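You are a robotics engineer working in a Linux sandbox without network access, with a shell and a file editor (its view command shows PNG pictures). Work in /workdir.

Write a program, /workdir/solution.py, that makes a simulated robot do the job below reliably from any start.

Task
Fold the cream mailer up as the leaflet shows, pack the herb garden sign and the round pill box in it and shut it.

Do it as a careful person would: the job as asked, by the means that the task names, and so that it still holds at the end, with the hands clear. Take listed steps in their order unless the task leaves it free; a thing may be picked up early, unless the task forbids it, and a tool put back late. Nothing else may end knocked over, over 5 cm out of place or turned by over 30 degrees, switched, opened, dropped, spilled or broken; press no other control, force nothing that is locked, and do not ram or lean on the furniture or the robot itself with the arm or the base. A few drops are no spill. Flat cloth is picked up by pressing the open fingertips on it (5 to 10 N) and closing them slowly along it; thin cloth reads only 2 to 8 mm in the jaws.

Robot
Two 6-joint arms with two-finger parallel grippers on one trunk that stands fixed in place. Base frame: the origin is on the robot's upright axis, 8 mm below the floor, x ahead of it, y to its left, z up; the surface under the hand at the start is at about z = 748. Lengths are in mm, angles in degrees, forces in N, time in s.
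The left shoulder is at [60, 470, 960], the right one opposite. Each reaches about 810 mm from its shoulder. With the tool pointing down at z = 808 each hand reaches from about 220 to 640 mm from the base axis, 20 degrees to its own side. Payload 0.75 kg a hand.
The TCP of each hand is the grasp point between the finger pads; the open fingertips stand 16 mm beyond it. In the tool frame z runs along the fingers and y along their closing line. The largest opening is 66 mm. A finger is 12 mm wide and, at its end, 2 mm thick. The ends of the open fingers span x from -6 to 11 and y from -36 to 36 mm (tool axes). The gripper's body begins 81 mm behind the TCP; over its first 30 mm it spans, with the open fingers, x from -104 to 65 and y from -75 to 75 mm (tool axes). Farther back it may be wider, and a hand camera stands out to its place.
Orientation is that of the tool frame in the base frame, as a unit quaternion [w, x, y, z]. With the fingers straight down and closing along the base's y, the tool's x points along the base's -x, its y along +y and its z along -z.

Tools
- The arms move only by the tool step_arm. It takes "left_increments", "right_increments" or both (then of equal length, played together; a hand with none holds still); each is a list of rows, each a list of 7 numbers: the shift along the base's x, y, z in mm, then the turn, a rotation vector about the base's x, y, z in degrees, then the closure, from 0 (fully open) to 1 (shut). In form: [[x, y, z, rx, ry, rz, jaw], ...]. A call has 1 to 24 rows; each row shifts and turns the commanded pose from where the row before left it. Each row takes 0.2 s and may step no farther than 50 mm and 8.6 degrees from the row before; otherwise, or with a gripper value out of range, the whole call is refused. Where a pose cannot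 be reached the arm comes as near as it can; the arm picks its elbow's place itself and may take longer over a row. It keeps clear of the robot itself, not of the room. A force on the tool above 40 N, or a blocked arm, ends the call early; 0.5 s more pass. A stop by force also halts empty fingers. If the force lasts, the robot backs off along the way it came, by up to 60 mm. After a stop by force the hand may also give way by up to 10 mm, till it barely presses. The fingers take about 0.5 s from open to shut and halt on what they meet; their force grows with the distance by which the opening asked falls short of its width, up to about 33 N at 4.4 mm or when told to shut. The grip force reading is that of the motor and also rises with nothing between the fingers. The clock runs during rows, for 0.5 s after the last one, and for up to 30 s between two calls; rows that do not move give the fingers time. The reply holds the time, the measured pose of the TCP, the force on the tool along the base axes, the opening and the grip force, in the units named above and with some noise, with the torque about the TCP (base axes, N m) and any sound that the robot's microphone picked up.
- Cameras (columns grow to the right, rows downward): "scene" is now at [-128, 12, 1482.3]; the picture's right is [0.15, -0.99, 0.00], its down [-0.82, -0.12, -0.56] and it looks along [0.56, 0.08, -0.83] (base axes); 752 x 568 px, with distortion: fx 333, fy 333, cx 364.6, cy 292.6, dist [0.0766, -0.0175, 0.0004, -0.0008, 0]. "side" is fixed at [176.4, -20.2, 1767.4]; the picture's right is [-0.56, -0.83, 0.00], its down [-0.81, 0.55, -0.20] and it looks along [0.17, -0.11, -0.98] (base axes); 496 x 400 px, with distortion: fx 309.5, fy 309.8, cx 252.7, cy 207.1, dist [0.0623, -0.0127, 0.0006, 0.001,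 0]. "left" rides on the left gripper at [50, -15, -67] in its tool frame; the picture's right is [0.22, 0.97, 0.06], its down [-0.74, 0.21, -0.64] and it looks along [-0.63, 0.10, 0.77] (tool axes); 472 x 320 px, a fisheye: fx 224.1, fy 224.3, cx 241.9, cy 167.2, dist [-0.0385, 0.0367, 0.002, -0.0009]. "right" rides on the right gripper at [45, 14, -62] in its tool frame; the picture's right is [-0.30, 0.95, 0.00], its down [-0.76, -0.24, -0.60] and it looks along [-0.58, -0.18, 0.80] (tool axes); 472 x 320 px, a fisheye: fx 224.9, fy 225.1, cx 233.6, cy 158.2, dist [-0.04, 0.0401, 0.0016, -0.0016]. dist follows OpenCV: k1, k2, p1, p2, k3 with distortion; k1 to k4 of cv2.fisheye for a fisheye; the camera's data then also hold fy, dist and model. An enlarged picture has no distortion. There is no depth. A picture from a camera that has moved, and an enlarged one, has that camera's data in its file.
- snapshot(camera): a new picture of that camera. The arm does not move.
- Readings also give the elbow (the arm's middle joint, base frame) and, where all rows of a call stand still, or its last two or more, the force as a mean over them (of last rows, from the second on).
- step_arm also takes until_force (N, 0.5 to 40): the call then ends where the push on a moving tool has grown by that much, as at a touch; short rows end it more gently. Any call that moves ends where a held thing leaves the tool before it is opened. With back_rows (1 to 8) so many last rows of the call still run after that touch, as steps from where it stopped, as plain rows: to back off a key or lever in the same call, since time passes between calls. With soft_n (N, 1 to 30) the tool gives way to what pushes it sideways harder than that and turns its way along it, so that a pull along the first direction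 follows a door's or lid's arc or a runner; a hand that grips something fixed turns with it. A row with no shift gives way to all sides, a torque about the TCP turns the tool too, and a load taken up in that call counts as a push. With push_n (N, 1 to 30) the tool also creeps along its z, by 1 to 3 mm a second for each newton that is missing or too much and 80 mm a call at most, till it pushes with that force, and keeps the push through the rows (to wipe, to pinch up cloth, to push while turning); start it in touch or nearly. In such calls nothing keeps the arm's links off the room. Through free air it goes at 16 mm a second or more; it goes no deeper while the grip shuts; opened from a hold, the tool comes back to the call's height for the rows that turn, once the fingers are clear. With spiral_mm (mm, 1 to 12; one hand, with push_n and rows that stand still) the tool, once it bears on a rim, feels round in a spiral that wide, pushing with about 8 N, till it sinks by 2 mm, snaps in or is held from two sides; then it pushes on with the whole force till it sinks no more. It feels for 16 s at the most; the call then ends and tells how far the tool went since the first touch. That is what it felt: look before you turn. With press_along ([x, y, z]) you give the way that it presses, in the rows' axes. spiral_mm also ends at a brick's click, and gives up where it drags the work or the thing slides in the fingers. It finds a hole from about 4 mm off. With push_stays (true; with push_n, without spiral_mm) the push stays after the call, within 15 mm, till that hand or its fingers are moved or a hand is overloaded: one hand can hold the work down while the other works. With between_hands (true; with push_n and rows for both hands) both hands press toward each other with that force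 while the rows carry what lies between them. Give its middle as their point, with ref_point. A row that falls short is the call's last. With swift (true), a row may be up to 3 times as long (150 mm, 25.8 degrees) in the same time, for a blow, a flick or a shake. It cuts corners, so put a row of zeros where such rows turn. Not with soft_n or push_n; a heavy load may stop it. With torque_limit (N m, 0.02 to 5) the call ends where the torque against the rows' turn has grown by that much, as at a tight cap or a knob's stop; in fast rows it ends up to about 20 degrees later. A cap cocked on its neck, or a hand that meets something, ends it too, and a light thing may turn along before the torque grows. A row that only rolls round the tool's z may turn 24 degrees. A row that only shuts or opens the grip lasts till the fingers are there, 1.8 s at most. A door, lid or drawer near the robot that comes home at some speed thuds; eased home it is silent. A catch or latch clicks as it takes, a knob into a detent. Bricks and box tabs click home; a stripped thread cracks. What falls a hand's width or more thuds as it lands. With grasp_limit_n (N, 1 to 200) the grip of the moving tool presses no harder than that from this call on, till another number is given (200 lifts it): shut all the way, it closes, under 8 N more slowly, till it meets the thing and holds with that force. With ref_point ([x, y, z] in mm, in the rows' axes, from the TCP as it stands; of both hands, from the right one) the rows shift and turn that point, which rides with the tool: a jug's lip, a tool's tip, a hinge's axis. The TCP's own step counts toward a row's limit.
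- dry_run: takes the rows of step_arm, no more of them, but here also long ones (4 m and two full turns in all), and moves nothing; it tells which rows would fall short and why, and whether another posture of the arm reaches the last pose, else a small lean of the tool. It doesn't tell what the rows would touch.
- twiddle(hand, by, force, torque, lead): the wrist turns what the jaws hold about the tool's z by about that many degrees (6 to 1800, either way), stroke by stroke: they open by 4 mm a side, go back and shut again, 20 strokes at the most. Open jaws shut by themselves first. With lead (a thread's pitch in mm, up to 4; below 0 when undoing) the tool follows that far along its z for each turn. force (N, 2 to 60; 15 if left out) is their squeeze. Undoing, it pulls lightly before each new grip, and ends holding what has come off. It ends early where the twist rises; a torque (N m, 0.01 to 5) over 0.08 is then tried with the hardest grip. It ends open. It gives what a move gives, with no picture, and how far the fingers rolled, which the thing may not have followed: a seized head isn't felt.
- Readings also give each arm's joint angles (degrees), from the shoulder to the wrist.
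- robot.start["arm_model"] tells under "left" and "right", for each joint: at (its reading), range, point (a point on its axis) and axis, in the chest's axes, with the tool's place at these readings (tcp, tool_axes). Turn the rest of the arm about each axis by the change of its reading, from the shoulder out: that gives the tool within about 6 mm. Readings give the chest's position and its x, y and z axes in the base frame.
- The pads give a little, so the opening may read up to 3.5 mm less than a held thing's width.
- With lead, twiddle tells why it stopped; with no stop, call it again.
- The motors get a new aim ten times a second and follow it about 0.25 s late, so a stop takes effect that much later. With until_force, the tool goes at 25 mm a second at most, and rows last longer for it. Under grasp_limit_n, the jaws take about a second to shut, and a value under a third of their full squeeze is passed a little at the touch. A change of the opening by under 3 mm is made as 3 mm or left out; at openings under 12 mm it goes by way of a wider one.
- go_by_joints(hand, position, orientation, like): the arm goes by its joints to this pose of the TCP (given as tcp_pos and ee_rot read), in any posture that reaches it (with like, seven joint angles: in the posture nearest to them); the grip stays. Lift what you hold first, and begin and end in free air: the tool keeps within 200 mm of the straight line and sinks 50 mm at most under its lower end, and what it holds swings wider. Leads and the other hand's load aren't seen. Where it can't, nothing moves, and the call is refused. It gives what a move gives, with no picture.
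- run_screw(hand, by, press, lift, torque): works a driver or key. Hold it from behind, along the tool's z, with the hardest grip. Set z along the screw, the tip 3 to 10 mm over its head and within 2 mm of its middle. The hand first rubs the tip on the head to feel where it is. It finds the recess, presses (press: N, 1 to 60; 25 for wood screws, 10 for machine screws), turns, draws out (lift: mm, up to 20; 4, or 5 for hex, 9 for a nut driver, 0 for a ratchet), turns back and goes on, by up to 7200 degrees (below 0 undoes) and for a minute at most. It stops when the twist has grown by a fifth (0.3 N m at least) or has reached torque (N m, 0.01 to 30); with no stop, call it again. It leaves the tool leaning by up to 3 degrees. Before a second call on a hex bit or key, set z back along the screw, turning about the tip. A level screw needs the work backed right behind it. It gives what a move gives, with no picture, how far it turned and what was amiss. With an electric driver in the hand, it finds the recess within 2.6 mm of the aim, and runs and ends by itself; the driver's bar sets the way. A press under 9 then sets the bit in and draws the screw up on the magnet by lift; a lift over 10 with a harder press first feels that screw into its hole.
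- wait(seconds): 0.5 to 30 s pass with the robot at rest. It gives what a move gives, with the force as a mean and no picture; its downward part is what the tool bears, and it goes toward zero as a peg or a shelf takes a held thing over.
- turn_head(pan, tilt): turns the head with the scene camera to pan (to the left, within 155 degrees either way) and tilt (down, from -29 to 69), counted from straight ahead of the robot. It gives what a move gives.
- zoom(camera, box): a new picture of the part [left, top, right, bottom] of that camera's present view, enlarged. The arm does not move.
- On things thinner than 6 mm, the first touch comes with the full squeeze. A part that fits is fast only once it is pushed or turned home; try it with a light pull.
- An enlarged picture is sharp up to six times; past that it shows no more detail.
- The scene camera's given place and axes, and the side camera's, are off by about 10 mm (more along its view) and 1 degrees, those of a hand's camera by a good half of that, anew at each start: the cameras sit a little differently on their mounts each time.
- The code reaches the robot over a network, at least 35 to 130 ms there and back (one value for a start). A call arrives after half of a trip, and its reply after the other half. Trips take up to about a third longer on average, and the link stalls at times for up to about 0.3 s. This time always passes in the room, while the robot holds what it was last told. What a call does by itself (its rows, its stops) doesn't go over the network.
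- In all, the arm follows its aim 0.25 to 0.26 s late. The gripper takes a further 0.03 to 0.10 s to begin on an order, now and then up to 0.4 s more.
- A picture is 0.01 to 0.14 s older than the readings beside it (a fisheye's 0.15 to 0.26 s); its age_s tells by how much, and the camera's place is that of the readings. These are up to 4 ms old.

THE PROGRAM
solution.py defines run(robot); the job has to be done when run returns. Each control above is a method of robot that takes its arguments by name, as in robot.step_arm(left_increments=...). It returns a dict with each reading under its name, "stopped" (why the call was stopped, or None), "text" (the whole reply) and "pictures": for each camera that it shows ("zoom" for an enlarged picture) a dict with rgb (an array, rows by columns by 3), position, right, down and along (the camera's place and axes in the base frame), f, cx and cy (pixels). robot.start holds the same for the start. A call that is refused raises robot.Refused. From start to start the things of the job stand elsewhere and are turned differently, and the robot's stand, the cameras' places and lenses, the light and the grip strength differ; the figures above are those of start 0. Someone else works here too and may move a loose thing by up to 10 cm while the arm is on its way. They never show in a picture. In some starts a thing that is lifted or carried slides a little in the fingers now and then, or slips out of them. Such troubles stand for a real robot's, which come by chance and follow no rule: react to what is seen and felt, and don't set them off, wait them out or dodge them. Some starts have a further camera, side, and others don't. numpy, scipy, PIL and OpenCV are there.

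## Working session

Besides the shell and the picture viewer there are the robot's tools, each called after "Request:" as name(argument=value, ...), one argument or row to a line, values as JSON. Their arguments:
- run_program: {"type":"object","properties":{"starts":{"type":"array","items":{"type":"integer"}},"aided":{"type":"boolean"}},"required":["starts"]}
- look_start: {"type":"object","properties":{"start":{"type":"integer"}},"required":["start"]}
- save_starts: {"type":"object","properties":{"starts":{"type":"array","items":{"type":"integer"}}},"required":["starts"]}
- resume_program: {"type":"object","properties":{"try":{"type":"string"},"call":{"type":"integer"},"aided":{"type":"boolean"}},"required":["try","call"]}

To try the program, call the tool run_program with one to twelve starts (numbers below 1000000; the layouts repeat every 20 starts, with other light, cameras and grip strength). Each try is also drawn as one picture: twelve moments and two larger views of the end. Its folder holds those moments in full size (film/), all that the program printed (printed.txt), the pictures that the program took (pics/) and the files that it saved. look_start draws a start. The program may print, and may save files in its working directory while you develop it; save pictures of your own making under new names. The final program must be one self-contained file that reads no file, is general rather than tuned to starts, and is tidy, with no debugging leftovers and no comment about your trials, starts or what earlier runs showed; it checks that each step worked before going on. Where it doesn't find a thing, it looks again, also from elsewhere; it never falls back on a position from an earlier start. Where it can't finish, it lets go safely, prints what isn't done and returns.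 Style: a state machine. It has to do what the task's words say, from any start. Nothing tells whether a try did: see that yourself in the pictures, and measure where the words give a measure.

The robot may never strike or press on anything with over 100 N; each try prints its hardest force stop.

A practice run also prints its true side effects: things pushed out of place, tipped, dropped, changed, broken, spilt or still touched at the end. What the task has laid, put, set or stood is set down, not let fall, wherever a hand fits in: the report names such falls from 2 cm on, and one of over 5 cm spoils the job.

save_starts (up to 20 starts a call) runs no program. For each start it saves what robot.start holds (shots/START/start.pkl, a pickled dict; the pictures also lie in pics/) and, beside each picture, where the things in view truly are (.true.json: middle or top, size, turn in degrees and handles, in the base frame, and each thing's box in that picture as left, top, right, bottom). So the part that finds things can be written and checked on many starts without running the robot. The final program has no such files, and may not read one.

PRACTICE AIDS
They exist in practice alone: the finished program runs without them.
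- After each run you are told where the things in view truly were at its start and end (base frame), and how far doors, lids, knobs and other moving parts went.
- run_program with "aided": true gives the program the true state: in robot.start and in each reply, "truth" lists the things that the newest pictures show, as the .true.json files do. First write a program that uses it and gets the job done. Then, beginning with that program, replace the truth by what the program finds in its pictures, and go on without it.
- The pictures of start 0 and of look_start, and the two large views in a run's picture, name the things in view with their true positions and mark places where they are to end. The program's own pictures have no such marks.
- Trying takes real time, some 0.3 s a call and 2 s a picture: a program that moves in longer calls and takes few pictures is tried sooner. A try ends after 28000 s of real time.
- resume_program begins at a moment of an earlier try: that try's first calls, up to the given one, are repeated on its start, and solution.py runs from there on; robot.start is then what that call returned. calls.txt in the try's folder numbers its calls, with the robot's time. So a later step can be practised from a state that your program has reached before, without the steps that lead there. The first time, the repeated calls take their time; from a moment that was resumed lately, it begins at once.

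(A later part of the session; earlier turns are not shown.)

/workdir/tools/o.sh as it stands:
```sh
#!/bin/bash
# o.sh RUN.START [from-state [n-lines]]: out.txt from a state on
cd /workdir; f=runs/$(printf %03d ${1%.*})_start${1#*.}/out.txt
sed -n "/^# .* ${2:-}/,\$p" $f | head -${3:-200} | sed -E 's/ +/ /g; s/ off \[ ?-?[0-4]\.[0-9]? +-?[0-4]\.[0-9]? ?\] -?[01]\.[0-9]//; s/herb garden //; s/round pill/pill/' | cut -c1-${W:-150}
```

Request:
run_program(
  starts=[120,122,125,126,128,129,130,131,132,134],
  aided=true,
)

```text
start 120: the program ran to its end; ended at 696 s after 471 calls; force stops 0; side effects: none; picture: runs/076_start120/film.png
truly, at the start (base frame, mm): cream mailer middle [312.0, -114.0, 749.0], turned -87.0 degrees; herb garden sign middle [484.0, -354.0, 756.0], turned -8.0 degrees; cream mailer inside top [316.0, -114.0, 751.0], turned -87.0 degrees; round pill box middle [296.0, 233.0, 756.0], turned -1.0 degrees; cream mailer left back ear middle [389.0, -1.0, 749.0], turned to 0.0 degrees (shut 90.0, open 0.0); cream mailer left outer wall middle [306.0, 5.0, 749.0], turned to -0.0 degrees (shut 90.0, open 0.0); cream mailer left wall top middle [304.0, 39.0, 749.0], turned to 0.0 degrees (shut 90.0, open 0.0); cream mailer left inner wall middle [302.0, 72.0, 749.0], turned to 0.0 degrees (shut 90.0, open 0.0); cream mailer right inner wall middle [321.0, -300.0, 749.0], turned to 0.0 degrees (shut 90.0, open 0.0); cream mailer right wall top middle [319.0, -267.0, 749.0], turned to 0.0 degrees (shut 90.0, open 0.0); cream mailer right outer wall middle [318.0, -233.0, 749.0], turned to -0.0 degrees (shut 90.0, open 0.0); cream mailer left front ear middle [223.0, -10.0, 749.0], turned to -0.0 degrees (shut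 90.0, open 0.0); cream mailer left lid wing middle [474.0, -6.0, 749.0], turned to 0.0 degrees (shut 90.0, open 0.0); cream mailer right back ear middle [400.0, -218.0, 749.0], turned to 0.0 degrees (shut 90.0, open 0.0); cream mailer back wall middle [396.0, -110.0, 749.0], turned to -0.0 degrees (shut 90.0, open 0.0); cream mailer right front ear middle [234.0, -227.0, 749.0], turned to -0.0 degrees (shut 90.0, open 0.0)
truly, at the end (base frame, mm): cream mailer middle [380.0, -33.0, 749.0], turned -95.0 degrees; herb garden sign middle [383.0, -68.0, 759.0], turned -4.0 degrees; cream mailer inside top [384.0, -33.0, 751.0], turned -95.0 degrees; round pill box middle [388.0, -4.0, 759.0], turned -87.0 degrees; cream mailer right wall top middle [373.0, -117.0, 811.0], turned to 78.8 degrees (shut 90.0, open 0.0); cream mailer right outer wall middle [373.0, -121.0, 780.0], turned to 89.6 degrees (shut 90.0, open 0.0); cream mailer right inner wall middle [373.0, -114.0, 782.0], turned to 100.4 degrees (shut 90.0, open 0.0); cream mailer right lid wing middle [375.0, -109.0, 786.0], turned to 91.7 degrees (shut 90.0, open 0.0); cream mailer left wall top middle [388.0, 52.0, 811.0], turned to 80.4 degrees (shut 90.0, open 0.0); cream mailer right front ear middle [342.0, -115.0, 779.0], turned to 89.5 degrees (shut 90.0, open 0.0); cream mailer left outer wall middle [388.0, 56.0, 780.0], turned to 89.6 degrees (shut 90.0, open 0.0); cream mailer left front ear middle [357.0, 55.0, 779.0], turned to 89.5 degrees (shut 90.0, open 0.0); cream mailer left inner wall middle [387.0, 49.0, 782.0], turned to 98.9 degrees (shut 90.0, open 0.0); cream mailer left lid wing middle [388.0, 43.0, 786.0], turned to 91.7 degrees (shut 90.0, open 0.0); cream mailer left back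 ear middle [417.0, 50.0, 778.0], turned to 89.5 degrees (shut 90.0, open 0.0); cream mailer lid middle [381.0, -33.0, 808.0], turned to 91.3 degrees (shut 90.0, open 0.0)
truly, parts that move: cream mailer left back ear turns from 90 (shut) to 0 (open) degrees: 0 at the start, -9.2 to 169.8 on the way, 89.5 at the end; cream mailer left outer wall turns from 90 (shut) to 0 (open) degrees: -0 at the start, -4.1 to 90.4 on the way, 89.6 at the end; cream mailer left wall top turns from 90 (shut) to 0 (open) degrees: 0 at the start, -0.3 to 98.7 on the way, 80.4 at the end; cream mailer left inner wall turns from 90 (shut) to 0 (open) degrees: 0 at the start, 0 to 108.2 on the way, 98.9 at the end; cream mailer right inner wall turns from 90 (shut) to 0 (open) degrees: 0 at the start, 0 to 111.2 on the way, 100.4 at the end; cream mailer right wall top turns from 90 (shut) to 0 (open) degrees: 0 at the start, 0 to 90.9 on the way, 78.8 at the end; cream mailer right outer wall turns from 90 (shut) to 0 (open) degrees: -0 at the start, -0 to 93.5 on the way, 89.6 at the end; cream mailer left front ear turns from 90 (shut) to 0 (open) degrees: -0 at the start, -7.3 to 162.2 on the way, 89.5 at the end

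start 122: the program ran to its end; ended at 684 s after 452 calls; force stops 0; side effects: none; picture: runs/076_start122/film.png
truly, at the start (base frame, mm): cream mailer middle [334.0, -67.0, 738.0], turned -89.0 degrees; herb garden sign middle [341.0, 222.0, 745.0], turned 158.0 degrees; cream mailer inside top [338.0, -67.0, 740.0], turned -89.0 degrees; round pill box middle [309.0, -355.0, 745.0], turned -82.0 degrees; cream mailer right inner wall middle [337.0, -253.0, 738.0], turned to 0.0 degrees (shut 90.0, open 0.0); cream mailer left wall top middle [331.0, 86.0, 738.0], turned to 0.0 degrees (shut 90.0, open 0.0); cream mailer right wall top middle [337.0, -220.0, 738.0], turned to 0.0 degrees (shut 90.0, open 0.0); cream mailer left outer wall middle [332.0, 52.0, 738.0], turned to -0.0 degrees (shut 90.0, open 0.0); cream mailer left inner wall middle [331.0, 119.0, 738.0], turned to 0.0 degrees (shut 90.0, open 0.0); cream mailer right outer wall middle [336.0, -186.0, 738.0], turned to -0.0 degrees (shut 90.0, open 0.0); cream mailer right back ear middle [419.0, -174.0, 738.0], turned to 0.0 degrees (shut 90.0, open 0.0); cream mailer left back ear middle [415.0, 43.0, 738.0], turned to 0.0 degrees (shut 90.0, open 0.0); cream mailer left front ear middle [249.0, 40.0, 738.0], turned to -0.0 degrees (shut 90.0, open 0.0); cream mailer right front ear middle [253.0, -177.0, 738.0], turned to -0.0 degrees (shut 90.0, open 0.0); cream mailer right lid wing middle [504.0, -163.0, 738.0], turned to 0.0 degrees (shut 90.0, open 0.0); cream mailer left lid wing middle [500.0, 36.0, 738.0], turned to 0.0 degrees (shut 90.0, open 0.0)
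truly, at the end (base frame, mm): cream mailer middle [405.0, -35.0, 738.0], turned -91.0 degrees; herb garden sign middle [405.0, -2.0, 748.0], turned -1.0 degrees; cream mailer inside top [409.0, -35.0, 740.0], turned -91.0 degrees; round pill box middle [409.0, -66.0, 748.0], turned -4.0 degrees; cream mailer right wall top middle [404.0, -121.0, 799.0], turned to 93.1 degrees (shut 90.0, open 0.0); cream mailer right outer wall middle [404.0, -124.0, 769.0], turned to 89.6 degrees (shut 90.0, open 0.0); cream mailer right front ear middle [374.0, -120.0, 768.0], turned to 89.5 degrees (shut 90.0, open 0.0); cream mailer right inner wall middle [404.0, -117.0, 769.0], turned to 86.2 degrees (shut 90.0, open 0.0); cream mailer right lid wing middle [405.0, -111.0, 775.0], turned to 92.2 degrees (shut 90.0, open 0.0); cream mailer left wall top middle [407.0, 50.0, 800.0], turned to 80.4 degrees (shut 90.0, open 0.0); cream mailer right back ear middle [434.0, -121.0, 767.0], turned to 89.5 degrees (shut 90.0, open 0.0); cream mailer left outer wall middle [407.0, 53.0, 769.0], turned to 89.6 degrees (shut 90.0, open 0.0); cream mailer left front ear middle [376.0, 50.0, 768.0], turned to 89.5 degrees (shut 90.0, open 0.0); cream mailer left inner wall middle [407.0, 46.0, 771.0], turned to 98.9 degrees (shut 90.0, open 0.0); cream mailer left lid wing middle [408.0, 40.0, 775.0], turned to 93.1 degrees (shut 90.0, open 0.0); cream mailer left back ear middle [436.0, 49.0, 767.0], turned to 89.5 degrees (shut 90.0, open 0.0)
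truly, parts that move: cream mailer right inner wall turns from 90 (shut) to 0 (open) degrees: 0 at the start, 0 to 109.9 on the way, 86.2 at the end; cream mailer left wall top turns from 90 (shut) to 0 (open) degrees: 0 at the start, -0.3 to 100.4 on the way, 80.4 at the end; cream mailer right wall top turns from 90 (shut) to 0 (open) degrees: 0 at the start, 0 to 98.7 on the way, 93.1 at the end; cream mailer left outer wall turns from 90 (shut) to 0 (open) degrees: -0 at the start, -4.1 to 90.4 on the way, 89.6 at the end; cream mailer left inner wall turns from 90 (shut) to 0 (open) degrees: 0 at the start, 0 to 110.1 on the way, 98.9 at the end; cream mailer right outer wall turns from 90 (shut) to 0 (open) degrees: -0 at the start, -0 to 94.1 on the way, 89.6 at the end; cream mailer right back ear turns from 90 (shut) to 0 (open) degrees: 0 at the start, -9.9 to 167.2 on the way, 89.5 at the end; cream mailer left back ear turns from 90 (shut) to 0 (open) degrees: 0 at the start, -9.9 to 170 on the way, 89.5 at the end

start 125: the program ran to its end; ended at 683 s after 434 calls; force stops 0; side effects: none; picture: runs/076_start125/film.png
truly, at the start (base frame, mm): cream mailer middle [348.0, 54.0, 742.0], turned -86.0 degrees; herb garden sign middle [432.0, -275.0, 748.0], turned 37.0 degrees; cream mailer inside top [352.0, 54.0, 744.0], turned -86.0 degrees; round pill box middle [316.0, 391.0, 750.0], turned 17.0 degrees; cream mailer left inner wall middle [335.0, 240.0, 742.0], turned to 0.0 degrees (shut 90.0, open 0.0); cream mailer right outer wall middle [356.0, -65.0, 742.0], turned to -0.0 degrees (shut 90.0, open 0.0); cream mailer right wall top middle [358.0, -99.0, 742.0], turned to 0.0 degrees (shut 90.0, open 0.0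); cream mailer left wall top middle [337.0, 206.0, 742.0], turned to 0.0 degrees (shut 90.0, open 0.0); cream mailer right inner wall middle [361.0, -132.0, 742.0], turned to 0.0 degrees (shut 90.0, open 0.0); cream mailer right front ear middle [272.0, -60.0, 742.0], turned to -0.0 degrees (shut 90.0, open 0.0); cream mailer right back ear middle [438.0, -49.0, 742.0], turned to 0.0 degrees (shut 90.0, open 0.0); cream mailer left back ear middle [423.0, 168.0, 742.0], turned to 0.0 degrees (shut 90.0, open 0.0); cream mailer left outer wall middle [340.0, 173.0, 742.0], turned to -0.0 degrees (shut 90.0, open 0.0); cream mailer front wall middle [264.0, 48.0, 742.0], turned to -0.0 degrees (shut 90.0, open 0.0); cream mailer left lid wing middle [509.0, 164.0, 742.0], turned to 0.0 degrees (shut 90.0, open 0.0); cream mailer back wall middle [432.0, 60.0, 742.0], turned to -0.0 degrees (shut 90.0, open 0.0)
truly, at the end (base frame, mm): cream mailer middle [406.0, -29.0, 742.0], turned -89.0 degrees; herb garden sign middle [410.0, -61.0, 751.0], turned -179.0 degrees; round pill box middle [407.0, 2.0, 753.0], turned -62.0 degrees; cream mailer right wall top middle [407.0, -114.0, 804.0], turned to 82.1 degrees (shut 90.0, open 0.0); cream mailer left wall top middle [405.0, 56.0, 804.0], turned to 80.5 degrees (shut 90.0, open 0.0); cream mailer right outer wall middle [407.0, -118.0, 773.0], turned to 89.6 degrees (shut 90.0, open 0.0); cream mailer right front ear middle [377.0, -115.0, 772.0], turned to 89.5 degrees (shut 90.0, open 0.0); cream mailer right inner wall middle [407.0, -111.0, 774.0], turned to 97.1 degrees (shut 90.0, open 0.0); cream mailer right lid wing middle [408.0, -106.0, 779.0], turned to 90.2 degrees (shut 90.0, open 0.0); cream mailer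 right back ear middle [437.0, -114.0, 771.0], turned to 89.5 degrees (shut 90.0, open 0.0); cream mailer left outer wall middle [405.0, 59.0, 773.0], turned to 89.6 degrees (shut 90.0, open 0.0); cream mailer left front ear middle [375.0, 55.0, 772.0], turned to 89.5 degrees (shut 90.0, open 0.0); cream mailer left inner wall middle [405.0, 52.0, 775.0], turned to 98.8 degrees (shut 90.0, open 0.0); cream mailer left lid wing middle [406.0, 47.0, 779.0], turned to 91.8 degrees (shut 90.0, open 0.0); cream mailer left back ear middle [435.0, 56.0, 771.0], turned to 89.5 degrees (shut 90.0, open 0.0); cream mailer lid middle [406.0, -29.0, 801.0], turned to 91.3 degrees (shut 90.0, open 0.0)
truly, parts that move: cream mailer left inner wall turns from 90 (shut) to 0 (open) degrees: 0 at the start, 0 to 109.9 on the way, 98.8 at the end; cream mailer right outer wall turns from 90 (shut) to 0 (open) degrees: -0 at the start, -0 to 93.9 on the way, 89.6 at the end; cream mailer right wall top turns from 90 (shut) to 0 (open) degrees: 0 at the start, -0.2 to 99.3 on the way, 82.1 at the end; cream mailer left wall top turns from 90 (shut) to 0 (open) degrees: 0 at the start, -0.3 to 99.3 on the way, 80.5 at the end; cream mailer right inner wall turns from 90 (shut) to 0 (open) degrees: 0 at the start, 0 to 109.7 on the way, 97.1 at the end; cream mailer right front ear turns from 90 (shut) to 0 (open) degrees: -0 at the start, -5.7 to 164.1 on the way, 89.5 at the end; cream mailer right back ear turns from 90 (shut) to 0 (open) degrees: 0 at the start, -10.6 to 167.4 on the way, 89.5 at the end; cream mailer left back ear turns from 90 (shut) to 0 (open) degrees: 0 at the start, -10.6 to 167.5 on the way, 89.5 at the end

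start 126: the program ran to its end; ended at 529 s after 379 calls; force stops 0; side effects: none; picture: runs/076_start126/film.png
truly, at the start (base frame, mm): cream mailer middle [364.0, 24.0, 747.0], turned -91.0 degrees; herb garden sign middle [541.0, -395.0, 753.0], turned -17.0 degrees; cream mailer inside top [368.0, 24.0, 748.0], turned -91.0 degrees; round pill box middle [308.0, 339.0, 753.0], turned 50.0 degrees; cream mailer right inner wall middle [361.0, -162.0, 747.0], turned to 0.0 degrees (shut 90.0, open 0.0); cream mailer right wall top middle [362.0, -129.0, 747.0], turned to 0.0 degrees (shut 90.0, open 0.0); cream mailer left inner wall middle [367.0, 210.0, 747.0], turned to 0.0 degrees (shut 90.0, open 0.0); cream mailer left wall top middle [366.0, 177.0, 747.0], turned to 0.0 degrees (shut 90.0, open 0.0); cream mailer right outer wall middle [362.0, -95.0, 747.0], turned to -0.0 degrees (shut 90.0, open 0.0); cream mailer left outer wall middle [366.0, 143.0, 747.0], turned to -0.0 degrees (shut 90.0, open 0.0); cream mailer right back ear middle [446.0, -86.0, 747.0], turned to 0.0 degrees (shut 90.0, open 0.0); cream mailer left front ear middle [283.0, 134.0, 747.0], turned to -0.0 degrees (shut 90.0, open 0.0); cream mailer left back ear middle [449.0, 131.0, 747.0], turned to 0.0 degrees (shut 90.0, open 0.0); cream mailer right front ear middle [279.0, -83.0, 747.0], turned to -0.0 degrees (shut 90.0, open 0.0); cream mailer right lid wing middle [530.0, -78.0, 747.0], turned to 0.0 degrees (shut 90.0, open 0.0); cream mailer left lid wing middle [533.0, 121.0, 747.0], turned to 0.0 degrees (shut 90.0, open 0.0)
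truly, at the end (base frame, mm): cream mailer middle [493.0, -230.0, 792.0], turned -173.0 degrees; herb garden sign middle [541.0, -395.0, 753.0], turned -17.0 degrees; cream mailer inside top [493.0, -234.0, 789.0], turned -173.0 degrees; round pill box middle [308.0, 339.0, 753.0], turned 50.0 degrees; cream mailer right front ear middle [406.0, -249.0, 843.0], turned to 82.5 degrees (shut 90.0, open 0.0); cream mailer right inner wall middle [354.0, -314.0, 833.0], turned to 7.8 degrees (shut 90.0, open 0.0); cream mailer right wall top middle [369.0, -288.0, 818.0], turned to 1.3 degrees (shut 90.0, open 0.0); cream mailer right outer wall middle [388.0, -264.0, 804.0], turned to 49.5 degrees (shut 90.0, open 0.0); cream mailer right back ear middle [414.0, -295.0, 774.0], turned to 85.1 degrees (shut 90.0, open 0.0); cream mailer front wall middle [491.0, -221.0, 860.0], turned to 75.0 degrees (shut 90.0, open 0.0); cream mailer right lid wing middle [413.0, -384.0, 763.0], turned to -1.4 degrees (shut 90.0, open 0.0); cream mailer back wall middle [500.0, -289.0, 752.0], turned to 66.2 degrees (shut 90.0, open 0.0); cream mailer lid middle [511.0, -370.0, 764.0], turned to -0.6 degrees (shut 90.0, open 0.0); cream mailer left front ear middle [583.0, -226.0, 844.0], turned to 75.6 degrees (shut 90.0, open 0.0); cream mailer tuck flap middle [521.0, -448.0, 776.0], turned to 0.9 degrees (shut 90.0, open 0.0); cream mailer left back ear middle [593.0, -272.0, 773.0], turned to 67.4 degrees (shut 90.0, open 0.0)
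truly, parts that move: cream mailer right inner wall turns from 90 (shut) to 0 (open) degrees: 0 at the start, -0.1 to 55 on the way, 7.8 at the end; cream mailer right wall top turns from 90 (shut) to 0 (open) degrees: 0 at the start, -9.3 to 15.6 on the way, 1.3 at the end; cream mailer left inner wall turns from 90 (shut) to 0 (open) degrees: 0 at the start, 0 to 2.4 on the way, 2.4 at the end; cream mailer left wall top turns from 90 (shut) to 0 (open) degrees: 0 at the start, -0.3 to 2.8 on the way, 2.8 at the end; cream mailer right outer wall turns from 90 (shut) to 0 (open) degrees: -0 at the start, -0.1 to 95 on the way, 49.5 at the end; cream mailer left outer wall turns from 90 (shut) to 0 (open) degrees: -0 at the start, -3.3 to 8.9 on the way, 6 at the end; cream mailer right back ear turns from 90 (shut) to 0 (open) degrees: 0 at the start, -11.1 to 165.8 on the way, 85.1 at the end; cream mailer left front ear turns from 90 (shut) to 0 (open) degrees: -0 at the start, -7.1 to 166.8 on the way, 75.6 at the end

start 128: the program ran to its end; ended at 674 s after 442 calls; force stops 0; side effects: none; picture: runs/076_start128/film.png
truly, at the start (base frame, mm): cream mailer middle [330.0, 90.0, 740.0], turned -78.0 degrees; herb garden sign middle [333.0, -326.0, 747.0], turned -92.0 degrees; cream mailer inside top [334.0, 91.0, 741.0], turned -78.0 degrees; round pill box middle [467.0, 314.0, 747.0], turned 60.0 degrees; cream mailer right wall top middle [363.0, -59.0, 740.0], turned to 0.0 degrees (shut 90.0, open 0.0); cream mailer right inner wall middle [370.0, -92.0, 740.0], turned to 0.0 degrees (shut 90.0, open 0.0); cream mailer right outer wall middle [355.0, -26.0, 740.0], turned to -0.0 degrees (shut 90.0, open 0.0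); cream mailer right front ear middle [272.0, -34.0, 740.0], turned to -0.0 degrees (shut 90.0, open 0.0); cream mailer right back ear middle [434.0, 2.0, 740.0], turned to 0.0 degrees (shut 90.0, open 0.0); cream mailer front wall middle [248.0, 72.0, 740.0], turned to 0.0 degrees (shut 90.0, open 0.0); cream mailer back wall middle [413.0, 108.0, 740.0], turned to -0.0 degrees (shut 90.0, open 0.0); cream mailer right lid wing middle [515.0, 29.0, 740.0], turned to 0.0 degrees (shut 90.0, open 0.0); cream mailer left back ear middle [389.0, 214.0, 740.0], turned to 0.0 degrees (shut 90.0, open 0.0); cream mailer left outer wall middle [305.0, 207.0, 740.0], turned to -0.0 degrees (shut 90.0, open 0.0); cream mailer left wall top middle [298.0, 240.0, 740.0], turned to 0.0 degrees (shut 90.0, open 0.0); cream mailer left inner wall middle [291.0, 272.0, 740.0], turned to 0.0 degrees (shut 90.0, open 0.0)
truly, at the end (base frame, mm): cream mailer middle [391.0, -30.0, 740.0], turned -92.0 degrees; round pill box middle [398.0, 2.0, 750.0], turned -24.0 degrees; cream mailer right wall top middle [389.0, -115.0, 802.0], turned to 80.5 degrees (shut 90.0, open 0.0); cream mailer left wall top middle [394.0, 55.0, 802.0], turned to 80.4 degrees (shut 90.0, open 0.0); cream mailer right outer wall middle [388.0, -118.0, 771.0], turned to 89.6 degrees (shut 90.0, open 0.0); cream mailer right inner wall middle [389.0, -111.0, 772.0], turned to 98.7 degrees (shut 90.0, open 0.0); cream mailer right front ear middle [358.0, -114.0, 769.0], turned to 89.5 degrees (shut 90.0, open 0.0); cream mailer right back ear middle [418.0, -116.0, 769.0], turned to 89.5 degrees (shut 90.0, open 0.0); cream mailer right lid wing middle [390.0, -106.0, 776.0], turned to 92.2 degrees (shut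 90.0, open 0.0); cream mailer left outer wall middle [394.0, 59.0, 771.0], turned to 89.6 degrees (shut 90.0, open 0.0); cream mailer left front ear middle [363.0, 56.0, 769.0], turned to 89.5 degrees (shut 90.0, open 0.0); cream mailer left inner wall middle [394.0, 51.0, 772.0], turned to 98.8 degrees (shut 90.0, open 0.0); cream mailer left lid wing middle [394.0, 46.0, 776.0], turned to 92.2 degrees (shut 90.0, open 0.0); cream mailer left back ear middle [423.0, 54.0, 769.0], turned to 89.5 degrees (shut 90.0, open 0.0); cream mailer lid middle [391.0, -30.0, 799.0], turned to 91.3 degrees (shut 90.0, open 0.0); cream mailer tuck flap middle [340.0, -28.0, 769.0], turned to 88.2 degrees (shut 90.0, open 0.0)
truly, parts that move: cream mailer right wall top turns from 90 (shut) to 0 (open) degrees: 0 at the start, 0 to 98.7 on the way, 80.5 at the end; cream mailer right inner wall turns from 90 (shut) to 0 (open) degrees: 0 at the start, 0 to 109.7 on the way, 98.7 at the end; cream mailer right outer wall turns from 90 (shut) to 0 (open) degrees: -0 at the start, -0 to 93.7 on the way, 89.6 at the end; cream mailer right front ear turns from 90 (shut) to 0 (open) degrees: -0 at the start, -7.1 to 164.2 on the way, 89.5 at the end; cream mailer right back ear turns from 90 (shut) to 0 (open) degrees: 0 at the start, -10.2 to 167.5 on the way, 89.5 at the end; cream mailer front wall turns from 90 (shut) to 0 (open) degrees: 0 at the start, 0 to 141.8 on the way, 89.2 at the end; cream mailer back wall turns from 90 (shut) to 0 (open) degrees: -0 at the start, -0 to 142.8 on the way, 91.2 at the end; cream mailer right lid wing turns from 90 (shut) to 0 (open) degrees: 0 at the start, -3.2 to 171.3 on the way, 92.2 at the end

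start 129: the program ran to its end; ended at 877 s after 583 calls; force stops 0; side effects: none; picture: runs/076_start129/film.png
truly, at the start (base frame, mm): cream mailer middle [368.0, -142.0, 751.0], turned -110.0 degrees; herb garden sign middle [341.0, -405.0, 758.0], turned -99.0 degrees; cream mailer inside top [371.0, -143.0, 753.0], turned -110.0 degrees; round pill box middle [490.0, 153.0, 759.0], turned -146.0 degrees; cream mailer left front ear middle [326.0, -12.0, 751.0], turned to -0.0 degrees (shut 90.0, open 0.0); cream mailer left outer wall middle [408.0, -30.0, 751.0], turned to -0.0 degrees (shut 90.0, open 0.0); cream mailer left wall top middle [419.0, 2.0, 751.0], turned to 0.0 degrees (shut 90.0, open 0.0); cream mailer left inner wall middle [431.0, 33.0, 751.0], turned to 0.0 degrees (shut 90.0, open 0.0); cream mailer front wall middle [288.0, -114.0, 751.0], turned to 0.0 degrees (shut 90.0, open 0.0); cream mailer left back ear middle [483.0, -68.0, 751.0], turned to 0.0 degrees (shut 90.0, open 0.0); cream mailer back wall middle [447.0, -171.0, 751.0], turned to -0.0 degrees (shut 90.0, open 0.0); cream mailer right lid wing middle [492.0, -293.0, 751.0], turned to 0.0 degrees (shut 90.0, open 0.0); cream mailer right back ear middle [409.0, -273.0, 751.0], turned to 0.0 degrees (shut 90.0, open 0.0); cream mailer right inner wall middle [304.0, -317.0, 751.0], turned to 0.0 degrees (shut 90.0, open 0.0); cream mailer right wall top middle [316.0, -286.0, 751.0], turned to 0.0 degrees (shut 90.0, open 0.0); cream mailer left lid wing middle [559.0, -106.0, 751.0], turned to 0.0 degrees (shut 90.0, open 0.0)
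truly, at the end (base frame, mm): cream mailer middle [427.0, -24.0, 751.0], turned -85.0 degrees; herb garden sign middle [423.0, -59.0, 761.0], turned 4.0 degrees; cream mailer inside top [431.0, -24.0, 753.0], turned -85.0 degrees; round pill box middle [425.0, 6.0, 762.0], turned -163.0 degrees; cream mailer right wall top middle [434.0, -109.0, 813.0], turned to 80.3 degrees (shut 90.0, open 0.0); cream mailer right lid wing middle [430.0, -100.0, 825.0], turned to 93.1 degrees (shut 90.0, open 0.0); cream mailer left wall top middle [420.0, 61.0, 812.0], turned to 89.8 degrees (shut 90.0, open 0.0); cream mailer left lid wing middle [417.0, 50.0, 825.0], turned to 96.2 degrees (shut 90.0, open 0.0); cream mailer right front ear middle [404.0, -111.0, 780.0], turned to 89.5 degrees (shut 90.0, open 0.0); cream mailer right outer wall middle [434.0, -112.0, 782.0], turned to 89.6 degrees (shut 90.0, open 0.0); cream mailer left outer wall middle [419.0, 64.0, 782.0], turned to 89.6 degrees (shut 90.0, open 0.0); cream mailer right inner wall middle [433.0, -105.0, 784.0], turned to 98.9 degrees (shut 90.0, open 0.0); cream mailer left front ear middle [390.0, 58.0, 780.0], turned to 89.5 degrees (shut 90.0, open 0.0); cream mailer left inner wall middle [420.0, 57.0, 782.0], turned to 89.6 degrees (shut 90.0, open 0.0); cream mailer left back ear middle [449.0, 63.0, 780.0], turned to 89.5 degrees (shut 90.0, open 0.0); cream mailer right back ear middle [463.0, -107.0, 780.0], turned to 89.5 degrees (shut 90.0, open 0.0)
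truly, parts that move: cream mailer left front ear turns from 90 (shut) to 0 (open) degrees: -0 at the start, -9 to 161.8 on the way, 89.5 at the end; cream mailer left outer wall turns from 90 (shut) to 0 (open) degrees: -0 at the start, -5.1 to 90.4 on the way, 89.6 at the end; cream mailer left wall top turns from 90 (shut) to 0 (open) degrees: 0 at the start, -0.3 to 98.8 on the way, 89.8 at the end; cream mailer left inner wall turns from 90 (shut) to 0 (open) degrees: 0 at the start, 0 to 109.3 on the way, 89.6 at the end; cream mailer front wall turns from 90 (shut) to 0 (open) degrees: 0 at the start, 0 to 142.6 on the way, 90.9 at the end; cream mailer left back ear turns from 90 (shut) to 0 (open) degrees: 0 at the start, -9.9 to 168.3 on the way, 89.5 at the end; cream mailer back wall turns from 90 (shut) to 0 (open) degrees: -0 at the start, -0 to 142.7 on the way, 91.2 at the end; cream mailer right lid wing turns from 90 (shut) to 0 (open) degrees: 0 at the start, -0.9 to 172 on the way, 93.1 at the end

start 130: the program ran to its end; ended at 719 s after 459 calls; force stops 0; side effects: none; picture: runs/076_start130/film.png
truly, at the start (base frame, mm): cream mailer middle [336.0, -87.0, 735.0], turned -89.0 degrees; herb garden sign middle [434.0, -348.0, 742.0], turned 14.0 degrees; cream mailer inside top [340.0, -87.0, 736.0], turned -89.0 degrees; round pill box middle [302.0, 262.0, 742.0], turned -135.0 degrees; cream mailer left wall top middle [333.0, 66.0, 735.0], turned to 0.0 degrees (shut 90.0, open 0.0); cream mailer left outer wall middle [334.0, 32.0, 735.0], turned to -0.0 degrees (shut 90.0, open 0.0); cream mailer left inner wall middle [332.0, 99.0, 735.0], turned to 0.0 degrees (shut 90.0, open 0.0); cream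 mailer left back ear middle [417.0, 23.0, 735.0], turned to 0.0 degrees (shut 90.0, open 0.0); cream mailer left front ear middle [251.0, 20.0, 735.0], turned to -0.0 degrees (shut 90.0, open 0.0); cream mailer right inner wall middle [341.0, -273.0, 735.0], turned to 0.0 degrees (shut 90.0, open 0.0); cream mailer right wall top middle [340.0, -240.0, 735.0], turned to 0.0 degrees (shut 90.0, open 0.0); cream mailer left lid wing middle [502.0, 16.0, 735.0], turned to 0.0 degrees (shut 90.0, open 0.0); cream mailer back wall middle [421.0, -85.0, 735.0], turned to -0.0 degrees (shut 90.0, open 0.0); cream mailer right outer wall middle [339.0, -206.0, 735.0], turned to -0.0 degrees (shut 90.0, open 0.0); cream mailer front wall middle [252.0, -89.0, 735.0], turned to 0.0 degrees (shut 90.0, open 0.0); cream mailer right back ear middle [422.0, -194.0, 735.0], turned to 0.0 degrees (shut 90.0, open 0.0)
truly, at the end (base frame, mm): cream mailer middle [395.0, -42.0, 735.0], turned -93.0 degrees; herb garden sign middle [400.0, -76.0, 745.0], turned 176.0 degrees; cream mailer inside top [399.0, -42.0, 736.0], turned -93.0 degrees; round pill box middle [404.0, -13.0, 745.0], turned 142.0 degrees; cream mailer right wall top middle [390.0, -127.0, 796.0], turned to 92.9 degrees (shut 90.0, open 0.0); cream mailer right outer wall middle [390.0, -130.0, 766.0], turned to 89.6 degrees (shut 90.0, open 0.0); cream mailer right front ear middle [359.0, -125.0, 764.0], turned to 89.5 degrees (shut 90.0, open 0.0); cream mailer right inner wall middle [390.0, -123.0, 765.0], turned to 86.4 degrees (shut 90.0, open 0.0); cream mailer right lid wing middle [391.0, -118.0, 771.0], turned to 92.0 degrees (shut 90.0, open 0.0); cream mailer left wall top middle [399.0, 43.0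, 796.0], turned to 80.6 degrees (shut 90.0, open 0.0); cream mailer right back ear middle [420.0, -129.0, 763.0], turned to 89.5 degrees (shut 90.0, open 0.0); cream mailer left outer wall middle [399.0, 46.0, 766.0], turned to 89.6 degrees (shut 90.0, open 0.0); cream mailer left front ear middle [369.0, 45.0, 764.0], turned to 89.5 degrees (shut 90.0, open 0.0); cream mailer left inner wall middle [399.0, 39.0, 767.0], turned to 98.6 degrees (shut 90.0, open 0.0); cream mailer left lid wing middle [400.0, 34.0, 771.0], turned to 92.4 degrees (shut 90.0, open 0.0); cream mailer left back ear middle [429.0, 41.0, 763.0], turned to 89.5 degrees (shut 90.0, open 0.0)
truly, parts that move: cream mailer left wall top turns from 90 (shut) to 0 (open) degrees: 0 at the start, -0.3 to 100.5 on the way, 80.6 at the end; cream mailer left outer wall turns from 90 (shut) to 0 (open) degrees: -0 at the start, -3.6 to 90.4 on the way, 89.6 at the end; cream mailer left inner wall turns from 90 (shut) to 0 (open) degrees: 0 at the start, 0 to 108.4 on the way, 98.6 at the end; cream mailer left back ear turns from 90 (shut) to 0 (open) degrees: 0 at the start, -10.7 to 172 on the way, 89.5 at the end; cream mailer left front ear turns from 90 (shut) to 0 (open) degrees: -0 at the start, -6.6 to 163 on the way, 89.5 at the end; cream mailer right inner wall turns from 90 (shut) to 0 (open) degrees: 0 at the start, 0 to 110.2 on the way, 86.4 at the end; cream mailer right wall top turns from 90 (shut) to 0 (open) degrees: 0 at the start, -0.2 to 101.1 on the way, 92.9 at the end; cream mailer left lid wing turns from 90 (shut) to 0 (open) degrees: 0 at the start, 0 to 172 on the way, 92.4 at the end

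start 131: the program ran to its end; ended at 865 s after 592 calls; force stops 0; side effects: none; picture: runs/076_start131/film.png
truly, at the start (base frame, mm): cream mailer middle [382.0, -139.0, 750.0], turned -119.0 degrees; herb garden sign middle [352.0, -384.0, 756.0], turned -61.0 degrees; cream mailer inside top [385.0, -141.0, 752.0], turned -119.0 degrees; round pill box middle [359.0, 175.0, 758.0], turned -25.0 degrees; cream mailer left front ear middle [362.0, -4.0, 750.0], turned to -0.0 degrees (shut 90.0, open 0.0); cream mailer front wall middle [308.0, -98.0, 750.0], turned to 0.0 degrees (shut 90.0, open 0.0); cream mailer right inner wall middle [291.0, -301.0, 750.0], turned to 0.0 degrees (shut 90.0, open 0.0); cream mailer right back ear middle [401.0, -274.0, 750.0], turned to 0.0 degrees (shut 90.0, open 0.0); cream mailer right wall top middle [307.0, -272.0, 750.0], turned to 0.0 degrees (shut 90.0, open 0.0); cream mailer left outer wall middle [440.0, -35.0, 750.0], turned to -0.0 degrees (shut 90.0, open 0.0); cream mailer right outer wall middle [324.0, -243.0, 750.0], turned to -0.0 degrees (shut 90.0, open 0.0); cream mailer left wall top middle [457.0, -6.0, 750.0], turned to 0.0 degrees (shut 90.0, open 0.0); cream mailer right lid wing middle [480.0, -308.0, 750.0], turned to 0.0 degrees (shut 90.0, open 0.0); cream mailer left inner wall middle [473.0, 23.0, 750.0], turned to 0.0 degrees (shut 90.0, open 0.0); cream mailer right front ear middle [256.0, -193.0, 750.0], turned to -0.0 degrees (shut 90.0, open 0.0); cream mailer back wall middle [456.0, -180.0, 750.0], turned to -0.0 degrees (shut 90.0, open 0.0)
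truly, at the end (base frame, mm): cream mailer middle [416.0, -35.0, 750.0], turned -85.0 degrees; herb garden sign middle [419.0, -66.0, 759.0], turned 5.0 degrees; cream mailer inside top [420.0, -34.0, 752.0], turned -85.0 degrees; round pill box middle [418.0, -3.0, 761.0], turned -113.0 degrees; cream mailer right wall top middle [424.0, -120.0, 812.0], turned to 80.5 degrees (shut 90.0, open 0.0); cream mailer right lid wing middle [420.0, -110.0, 824.0], turned to 94.6 degrees (shut 90.0, open 0.0); cream mailer right front ear middle [394.0, -122.0, 779.0], turned to 89.5 degrees (shut 90.0, open 0.0); cream mailer right outer wall middle [424.0, -123.0, 781.0], turned to 89.6 degrees (shut 90.0, open 0.0); cream mailer left wall top middle [408.0, 50.0, 812.0], turned to 84.3 degrees (shut 90.0, open 0.0); cream mailer right inner wall middle [424.0, -116.0, 783.0], turned to 98.7 degrees (shut 90.0, open 0.0); cream mailer left lid wing middle [407.0, 38.0, 824.0], turned to 98.7 degrees (shut 90.0, open 0.0); cream mailer right back ear middle [454.0, -117.0, 779.0], turned to 89.5 degrees (shut 90.0, open 0.0); cream mailer left outer wall middle [408.0, 53.0, 781.0], turned to 89.6 degrees (shut 90.0, open 0.0); cream mailer left front ear middle [379.0, 47.0, 779.0], turned to 89.5 degrees (shut 90.0, open 0.0); cream mailer left inner wall middle [409.0, 46.0, 782.0], turned to 95.0 degrees (shut 90.0, open 0.0); cream mailer left back ear middle [438.0, 53.0, 779.0], turned to 89.5 degrees (shut 90.0, open 0.0)
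truly, parts that move: cream mailer left front ear turns from 90 (shut) to 0 (open) degrees: -0 at the start, -7.2 to 162.8 on the way, 89.5 at the end; cream mailer front wall turns from 90 (shut) to 0 (open) degrees: 0 at the start, 0 to 141.7 on the way, 90.9 at the end; cream mailer right inner wall turns from 90 (shut) to 0 (open) degrees: 0 at the start, 0 to 110.6 on the way, 98.7 at the end; cream mailer right back ear turns from 90 (shut) to 0 (open) degrees: 0 at the start, -11.6 to 167.5 on the way, 89.5 at the end; cream mailer right wall top turns from 90 (shut) to 0 (open) degrees: 0 at the start, 0 to 98.8 on the way, 80.5 at the end; cream mailer left outer wall turns from 90 (shut) to 0 (open) degrees: -0 at the start, -3.2 to 90.4 on the way, 89.6 at the end; cream mailer right outer wall turns from 90 (shut) to 0 (open) degrees: -0 at the start, -0 to 94.2 on the way, 89.6 at the end; cream mailer left wall top turns from 90 (shut) to 0 (open) degrees: 0 at the start, -0.3 to 98.9 on the way, 84.3 at the end

start 132: the program ran to its end; ended at 655 s after 440 calls; force stops 0; side effects: none; picture: runs/076_start132/film.png
truly, at the start (base frame, mm): cream mailer middle [308.0, -35.0, 735.0], turned -93.0 degrees; herb garden sign middle [308.0, -362.0, 741.0], turned -67.0 degrees; cream mailer inside top [312.0, -35.0, 737.0], turned -93.0 degrees; round pill box middle [340.0, 257.0, 742.0], turned 104.0 degrees; cream mailer right inner wall middle [300.0, -220.0, 735.0], turned to 0.0 degrees (shut 90.0, open 0.0); cream mailer right back ear middle [386.0, -147.0, 735.0], turned to 0.0 degrees (shut 90.0, open 0.0); cream mailer right wall top middle [301.0, -187.0, 735.0], turned to 0.0 degrees (shut 90.0, open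 0.0); cream mailer right lid wing middle [471.0, -141.0, 735.0], turned to 0.0 degrees (shut 90.0, open 0.0); cream mailer right outer wall middle [303.0, -153.0, 735.0], turned to -0.0 degrees (shut 90.0, open 0.0); cream mailer right front ear middle [220.0, -139.0, 735.0], turned to -0.0 degrees (shut 90.0, open 0.0); cream mailer back wall middle [393.0, -38.0, 735.0], turned to -0.0 degrees (shut 90.0, open 0.0); cream mailer lid middle [475.0, -42.0, 735.0], turned to -0.0 degrees (shut 90.0, open 0.0); cream mailer left outer wall middle [313.0, 84.0, 735.0], turned to -0.0 degrees (shut 90.0, open 0.0); cream mailer left front ear middle [230.0, 78.0, 735.0], turned to -0.0 degrees (shut 90.0, open 0.0); cream mailer left wall top middle [315.0, 118.0, 735.0], turned to 0.0 degrees (shut 90.0, open 0.0); cream mailer left inner wall middle [316.0, 151.0, 735.0], turned to 0.0 degrees (shut 90.0, open 0.0)
truly, at the end (base frame, mm): cream mailer middle [388.0, -33.0, 735.0], turned -93.0 degrees; herb garden sign middle [391.0, -64.0, 744.0], turned -3.0 degrees; cream mailer inside top [392.0, -33.0, 737.0], turned -93.0 degrees; round pill box middle [395.0, -3.0, 745.0], turned 20.0 degrees; cream mailer right wall top middle [384.0, -118.0, 796.0], turned to 86.0 degrees (shut 90.0, open 0.0); cream mailer left wall top middle [392.0, 52.0, 797.0], turned to 81.2 degrees (shut 90.0, open 0.0); cream mailer right outer wall middle [383.0, -122.0, 766.0], turned to 89.6 degrees (shut 90.0, open 0.0); cream mailer right inner wall middle [384.0, -115.0, 767.0], turned to 93.3 degrees (shut 90.0, open 0.0); cream mailer right front ear middle [353.0, -117.0, 765.0], turned to 89.5 degrees (shut 90.0, open 0.0); cream mailer right back ear middle [413.0,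 -120.0, 764.0], turned to 89.5 degrees (shut 90.0, open 0.0); cream mailer right lid wing middle [385.0, -110.0, 771.0], turned to 90.5 degrees (shut 90.0, open 0.0); cream mailer left outer wall middle [392.0, 55.0, 766.0], turned to 89.6 degrees (shut 90.0, open 0.0); cream mailer left front ear middle [361.0, 53.0, 765.0], turned to 89.5 degrees (shut 90.0, open 0.0); cream mailer left inner wall middle [391.0, 48.0, 767.0], turned to 98.1 degrees (shut 90.0, open 0.0); cream mailer left lid wing middle [392.0, 43.0, 771.0], turned to 90.6 degrees (shut 90.0, open 0.0); cream mailer left back ear middle [421.0, 50.0, 764.0], turned to 89.5 degrees (shut 90.0, open 0.0)
truly, parts that move: cream mailer right inner wall turns from 90 (shut) to 0 (open) degrees: 0 at the start, 0 to 109.8 on the way, 93.3 at the end; cream mailer right back ear turns from 90 (shut) to 0 (open) degrees: 0 at the start, -9.8 to 167.6 on the way, 89.5 at the end; cream mailer right wall top turns from 90 (shut) to 0 (open) degrees: 0 at the start, -0.4 to 98.9 on the way, 86 at the end; cream mailer right lid wing turns from 90 (shut) to 0 (open) degrees: 0 at the start, -0.4 to 172 on the way, 90.5 at the end; cream mailer right outer wall turns from 90 (shut) to 0 (open) degrees: -0 at the start, -0.1 to 94.3 on the way, 89.6 at the end; cream mailer right front ear turns from 90 (shut) to 0 (open) degrees: -0 at the start, -7 to 164 on the way, 89.5 at the end; cream mailer back wall turns from 90 (shut) to 0 (open) degrees: -0 at the start, -0 to 142.7 on the way, 91.2 at the end; cream mailer lid turns from 90 (shut) to 0 (open) degrees: -0 at the start, -1.6 to 91.3 on the way, 91.3 at the end

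start 134: the program ran to its end; ended at 707 s after 449 calls; force stops 0; side effects: none; picture: runs/076_start134/film.png
truly, at the start (base frame, mm): cream mailer middle [339.0, 142.0, 734.0], turned -93.0 degrees; herb garden sign middle [334.0, -219.0, 740.0], turned -175.0 degrees; cream mailer inside top [343.0, 142.0, 735.0], turned -93.0 degrees; round pill box middle [245.0, 439.0, 741.0], turned 33.0 degrees; cream mailer right inner wall middle [330.0, -43.0, 734.0], turned to 0.0 degrees (shut 90.0, open 0.0); cream mailer right wall top middle [332.0, -10.0, 734.0], turned to 0.0 degrees (shut 90.0, open 0.0); cream mailer right outer wall middle [333.0, 24.0, 734.0], turned to -0.0 degrees (shut 90.0, open 0.0); cream mailer right front ear middle [251.0, 38.0, 734.0], turned to -0.0 degrees (shut 90.0, open 0.0); cream mailer right back ear middle [417.0, 30.0, 734.0], turned to 0.0 degrees (shut 90.0, open 0.0); cream mailer front wall middle [255.0, 147.0, 734.0], turned to 0.0 degrees (shut 90.0, open 0.0); cream mailer left inner wall middle [348.0, 328.0, 734.0], turned to 0.0 degrees (shut 90.0, open 0.0); cream mailer left wall top middle [347.0, 295.0, 734.0], turned to 0.0 degrees (shut 90.0, open 0.0); cream mailer back wall middle [424.0, 138.0, 734.0], turned to -0.0 degrees (shut 90.0, open 0.0); cream mailer left outer wall middle [345.0, 261.0, 734.0], turned to -0.0 degrees (shut 90.0, open 0.0); cream mailer right lid wing middle [502.0, 35.0, 734.0], turned to 0.0 degrees (shut 90.0, open 0.0); cream mailer left back ear middle [427.0, 247.0, 734.0], turned to 0.0 degrees (shut 90.0, open 0.0)
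truly, at the end (base frame, mm): cream mailer middle [395.0, -26.0, 734.0], turned -92.0 degrees; herb garden sign middle [405.0, -57.0, 743.0], turned -1.0 degrees; round pill box middle [402.0, 4.0, 744.0], turned -110.0 degrees; cream mailer left wall top middle [399.0, 59.0, 796.0], turned to 80.0 degrees (shut 90.0, open 0.0); cream mailer right wall top middle [392.0, -111.0, 795.0], turned to 85.4 degrees (shut 90.0, open 0.0); cream mailer left outer wall middle [399.0, 63.0, 765.0], turned to 89.6 degrees (shut 90.0, open 0.0); cream mailer left front ear middle [368.0, 60.0, 763.0], turned to 89.5 degrees (shut 90.0, open 0.0); cream mailer right outer wall middle [392.0, -114.0, 765.0], turned to 89.6 degrees (shut 90.0, open 0.0); cream mailer left inner wall middle [399.0, 55.0, 766.0], turned to 99.3 degrees (shut 90.0, open 0.0); cream mailer left lid wing middle [400.0, 50.0, 770.0], turned to 92.4 degrees (shut 90.0, open 0.0); cream mailer left back ear middle [428.0, 58.0, 763.0], turned to 89.5 degrees (shut 90.0, open 0.0); cream mailer right inner wall middle [392.0, -107.0, 766.0], turned to 93.9 degrees (shut 90.0, open 0.0); cream mailer right front ear middle [361.0, -110.0, 763.0], turned to 89.5 degrees (shut 90.0, open 0.0); cream mailer right back ear middle [422.0, -112.0, 763.0], turned to 89.5 degrees (shut 90.0, open 0.0); cream mailer right lid wing middle [393.0, -102.0, 770.0], turned to 91.5 degrees (shut 90.0, open 0.0); cream mailer lid middle [396.0, -26.0, 793.0], turned to 91.3 degrees (shut 90.0, open 0.0)
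truly, parts that move: cream mailer right inner wall turns from 90 (shut) to 0 (open) degrees: 0 at the start, 0 to 109.8 on the way, 93.9 at the end; cream mailer right wall top turns from 90 (shut) to 0 (open) degrees: 0 at the start, -0.2 to 99.1 on the way, 85.4 at the end; cream mailer right outer wall turns from 90 (shut) to 0 (open) degrees: -0 at the start, -0 to 91.9 on the way, 89.6 at the end; cream mailer right front ear turns from 90 (shut) to 0 (open) degrees: -0 at the start, -7.4 to 163.5 on the way, 89.5 at the end; cream mailer right back ear turns from 90 (shut) to 0 (open) degrees: 0 at the start, -12.6 to 167.7 on the way, 89.5 at the end; cream mailer front wall turns from 90 (shut) to 0 (open) degrees: 0 at the start, 0 to 142.1 on the way, 89.2 at the end; cream mailer left inner wall turns from 90 (shut) to 0 (open) degrees: 0 at the start, 0 to 109.5 on the way, 99.3 at the end; cream mailer left wall top turns from 90 (shut) to 0 (open) degrees: 0 at the start, -0.3 to 99.1 on the way, 80 at the end
```

```bash
cd /workdir; cp -r src old/src076; grep -E "TROUBLE|CRASH|GIVE" runs/076_*/out.txt | sed 's/runs.076_start//; s/.out.txt//'; tools/o.sh 76.126 right_side 30; tools/o.sh 76.129 shut 16;  tools/o.sh 76.131 shut 16
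```

```text
120:TROUBLE the right side flap still lies flat
126:TROUBLE the crease on top of the right side wall has not given
126:TROUBLE the crease of the right outer panel stands at only 15 degrees
126:TROUBLE the mailer is not seen well
126:TROUBLE the mailer is not seen well
126:GIVE UP
129:TROUBLE the lid is not shut
129:TROUBLE the lid is not shut
129:TROUBLE the lid is not shut
129:TROUBLE the lid is not shut
129:GIVE UP
131:TROUBLE the lid is not shut
131:TROUBLE the lid is not shut
131:TROUBLE the lid is not shut
131:TROUBLE the lid is not shut
131:GIVE UP
# 197 t=276 right_side
 look 201 0.70 [398.7 -22.4] -0 
 look 204 0.53 [400.9 -25.1] -0 Router=0 Rinner=0
 == 209 lift Rinner=55 Rtop=3
 look 211 0.54 [401.2 -25.2] -0 Router=0 Rinner=24
 213 r miss [ 8.2 -8.1 2.9] F [-4.9 -9.6 6.5] w 0.0
 == 214 under Router=50
 == 216 raise Router=95 Rbear=103 Rfear=104
 look 218 0.45 [401.3 -25.2] -0 Router=93/45 Rinner=6/25
 == 222 clamp Router=43
 == 224 crease Router=3
 look 227 0.50 [401.5 -25.2] -0 Router=16/19 Rtop=23/1 Rinner=5/24
TROUBLE the crease on top of the right side wall has not given
 == 228 trouble 
# 238 t=342 right_side
 look 242 0.64 [401.7 -25.3] -0 Rtop=23/1 Rinner=5/24
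 look 245 0.49 [401.3 -25.4] -0 Router=17 Rtop=22/1 Rinner=5/24
 247 r miss [ 7. -7.1 3.9] F [-4.1 -8.3 7.2] w 0.0
 == 248 under Router=51
 == 250 raise Router=95 Rbear=103 Rfear=104
 look 252 0.44 [401.5 -25.5] -0 Router=91/44 Rtop=22/-0 Rinner=-0/25
 == 256 clamp Router=42
 == 258 crease Router=2
 look 261 0.47 [401.3 -25.4] -0 Router=15/18 Rtop=27/-0 Rinner=-0/24
TROUBLE the crease of the right outer panel stands at only 15 degrees
 == 262 trouble 
# 272 t=395 right_side
 look 276 0.67 [401.5 -25.3] -0 Rtop=27/-0 Rinner=-0/24
 look 279 0.52 [401.4 -25.4] -0 Router=15 Rtop=27/-0 Rinner=-0/24
 281 r miss [10.9 -7.5 3.4] F [-4.6 -9.7 7.7] w 0.0
# 442 t=697 shut
 443 r miss [ 7.2 15.4 31.4] F [-1.9 -1.2 -0.8] w 66.0
 look 444 0.57 [407.2 -26.2] -2 off [-0.4 5.2] 0.5 lid=2 tuck=61
 look 447 0.56 [407.4 -26.4] -1 off [-0.5 5.4] 0.4 
 448 r miss [ 9.6 15.5 30.8] F [ 6.2 3.4 -0.2] w 63.0
 449 r miss [-1.5 4. 10.1] F [6.7 3.6 3.4] w 60.6
 == 450 roof off [-0.5 5.4] 0.4 back=91 lid=19 tuck=89
 451 r miss [-4.3 4.5 7.6] F [4.3 2. 2.5] w 54.0
 look 452 0.49 [406.9 -27.2] -2 off [-1. 5.2] 0.5 lid=31/28 tuck=120/92
 453 r miss [-2.4 3.9 10.3] F [1.4 3.4 2.2] w 60.7
 == 454 entry off [-1. 5.2] 0.5 lid=46 tuck=104
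 455 r miss [-0.5 3.3 9.8] F [2.3 3.2 1.8] w 60.7
 == 456 in off [-1. 5.2] 0.5 lid=58
 == 460 down off [-0. 5.2] 0.5 lid=86 tuck=46
 . 460 lid [-35.5 -11.6 70.2]
 464 r miss [ 0.1 3.1 11.8] F [-4. -2.3 0.3] w 63.7
# 451 t=689 shut
 452 r miss [ 4.4 13.1 29.8] F [-2.4 0.8 -1.1] w 66.0
 look 453 0.63 [402.7 -35.9] 1 lid=3 tuck=50
 look 456 0.62 [402.8 -36.2] 1 
 457 r miss [ 7.8 14.4 30. ] F [ 5.5 3. -0.1] w 63.1
 == 459 roof Ltop=84 Linner=95 lid=20 tuck=94
 look 461 0.48 [402.3 -36.8] 0 lid=28 tuck=120/98
 == 463 entry lid=45 tuck=110
 == 465 in lid=57
 == 469 down off [-5.3 1.9] -0.4 lid=86 tuck=48
 . 469 lid [-34.3 -11.5 69.4]
 470 r miss [2.1 3.4 9. ] F [ 0.1 0.8 -1.4] w 65.8
 473 r miss [0.2 2.9 9.1] F [-3.1 -2.1 0.1] w 65.8
 476 r miss [-1.4 5.3 7.6] F [3.1 1.3 0. ] w 65.8
 . 476 shut [np.float64(0.4), np.float64(0.4666666666666667)]
TROUBLE the lid is not shut
```

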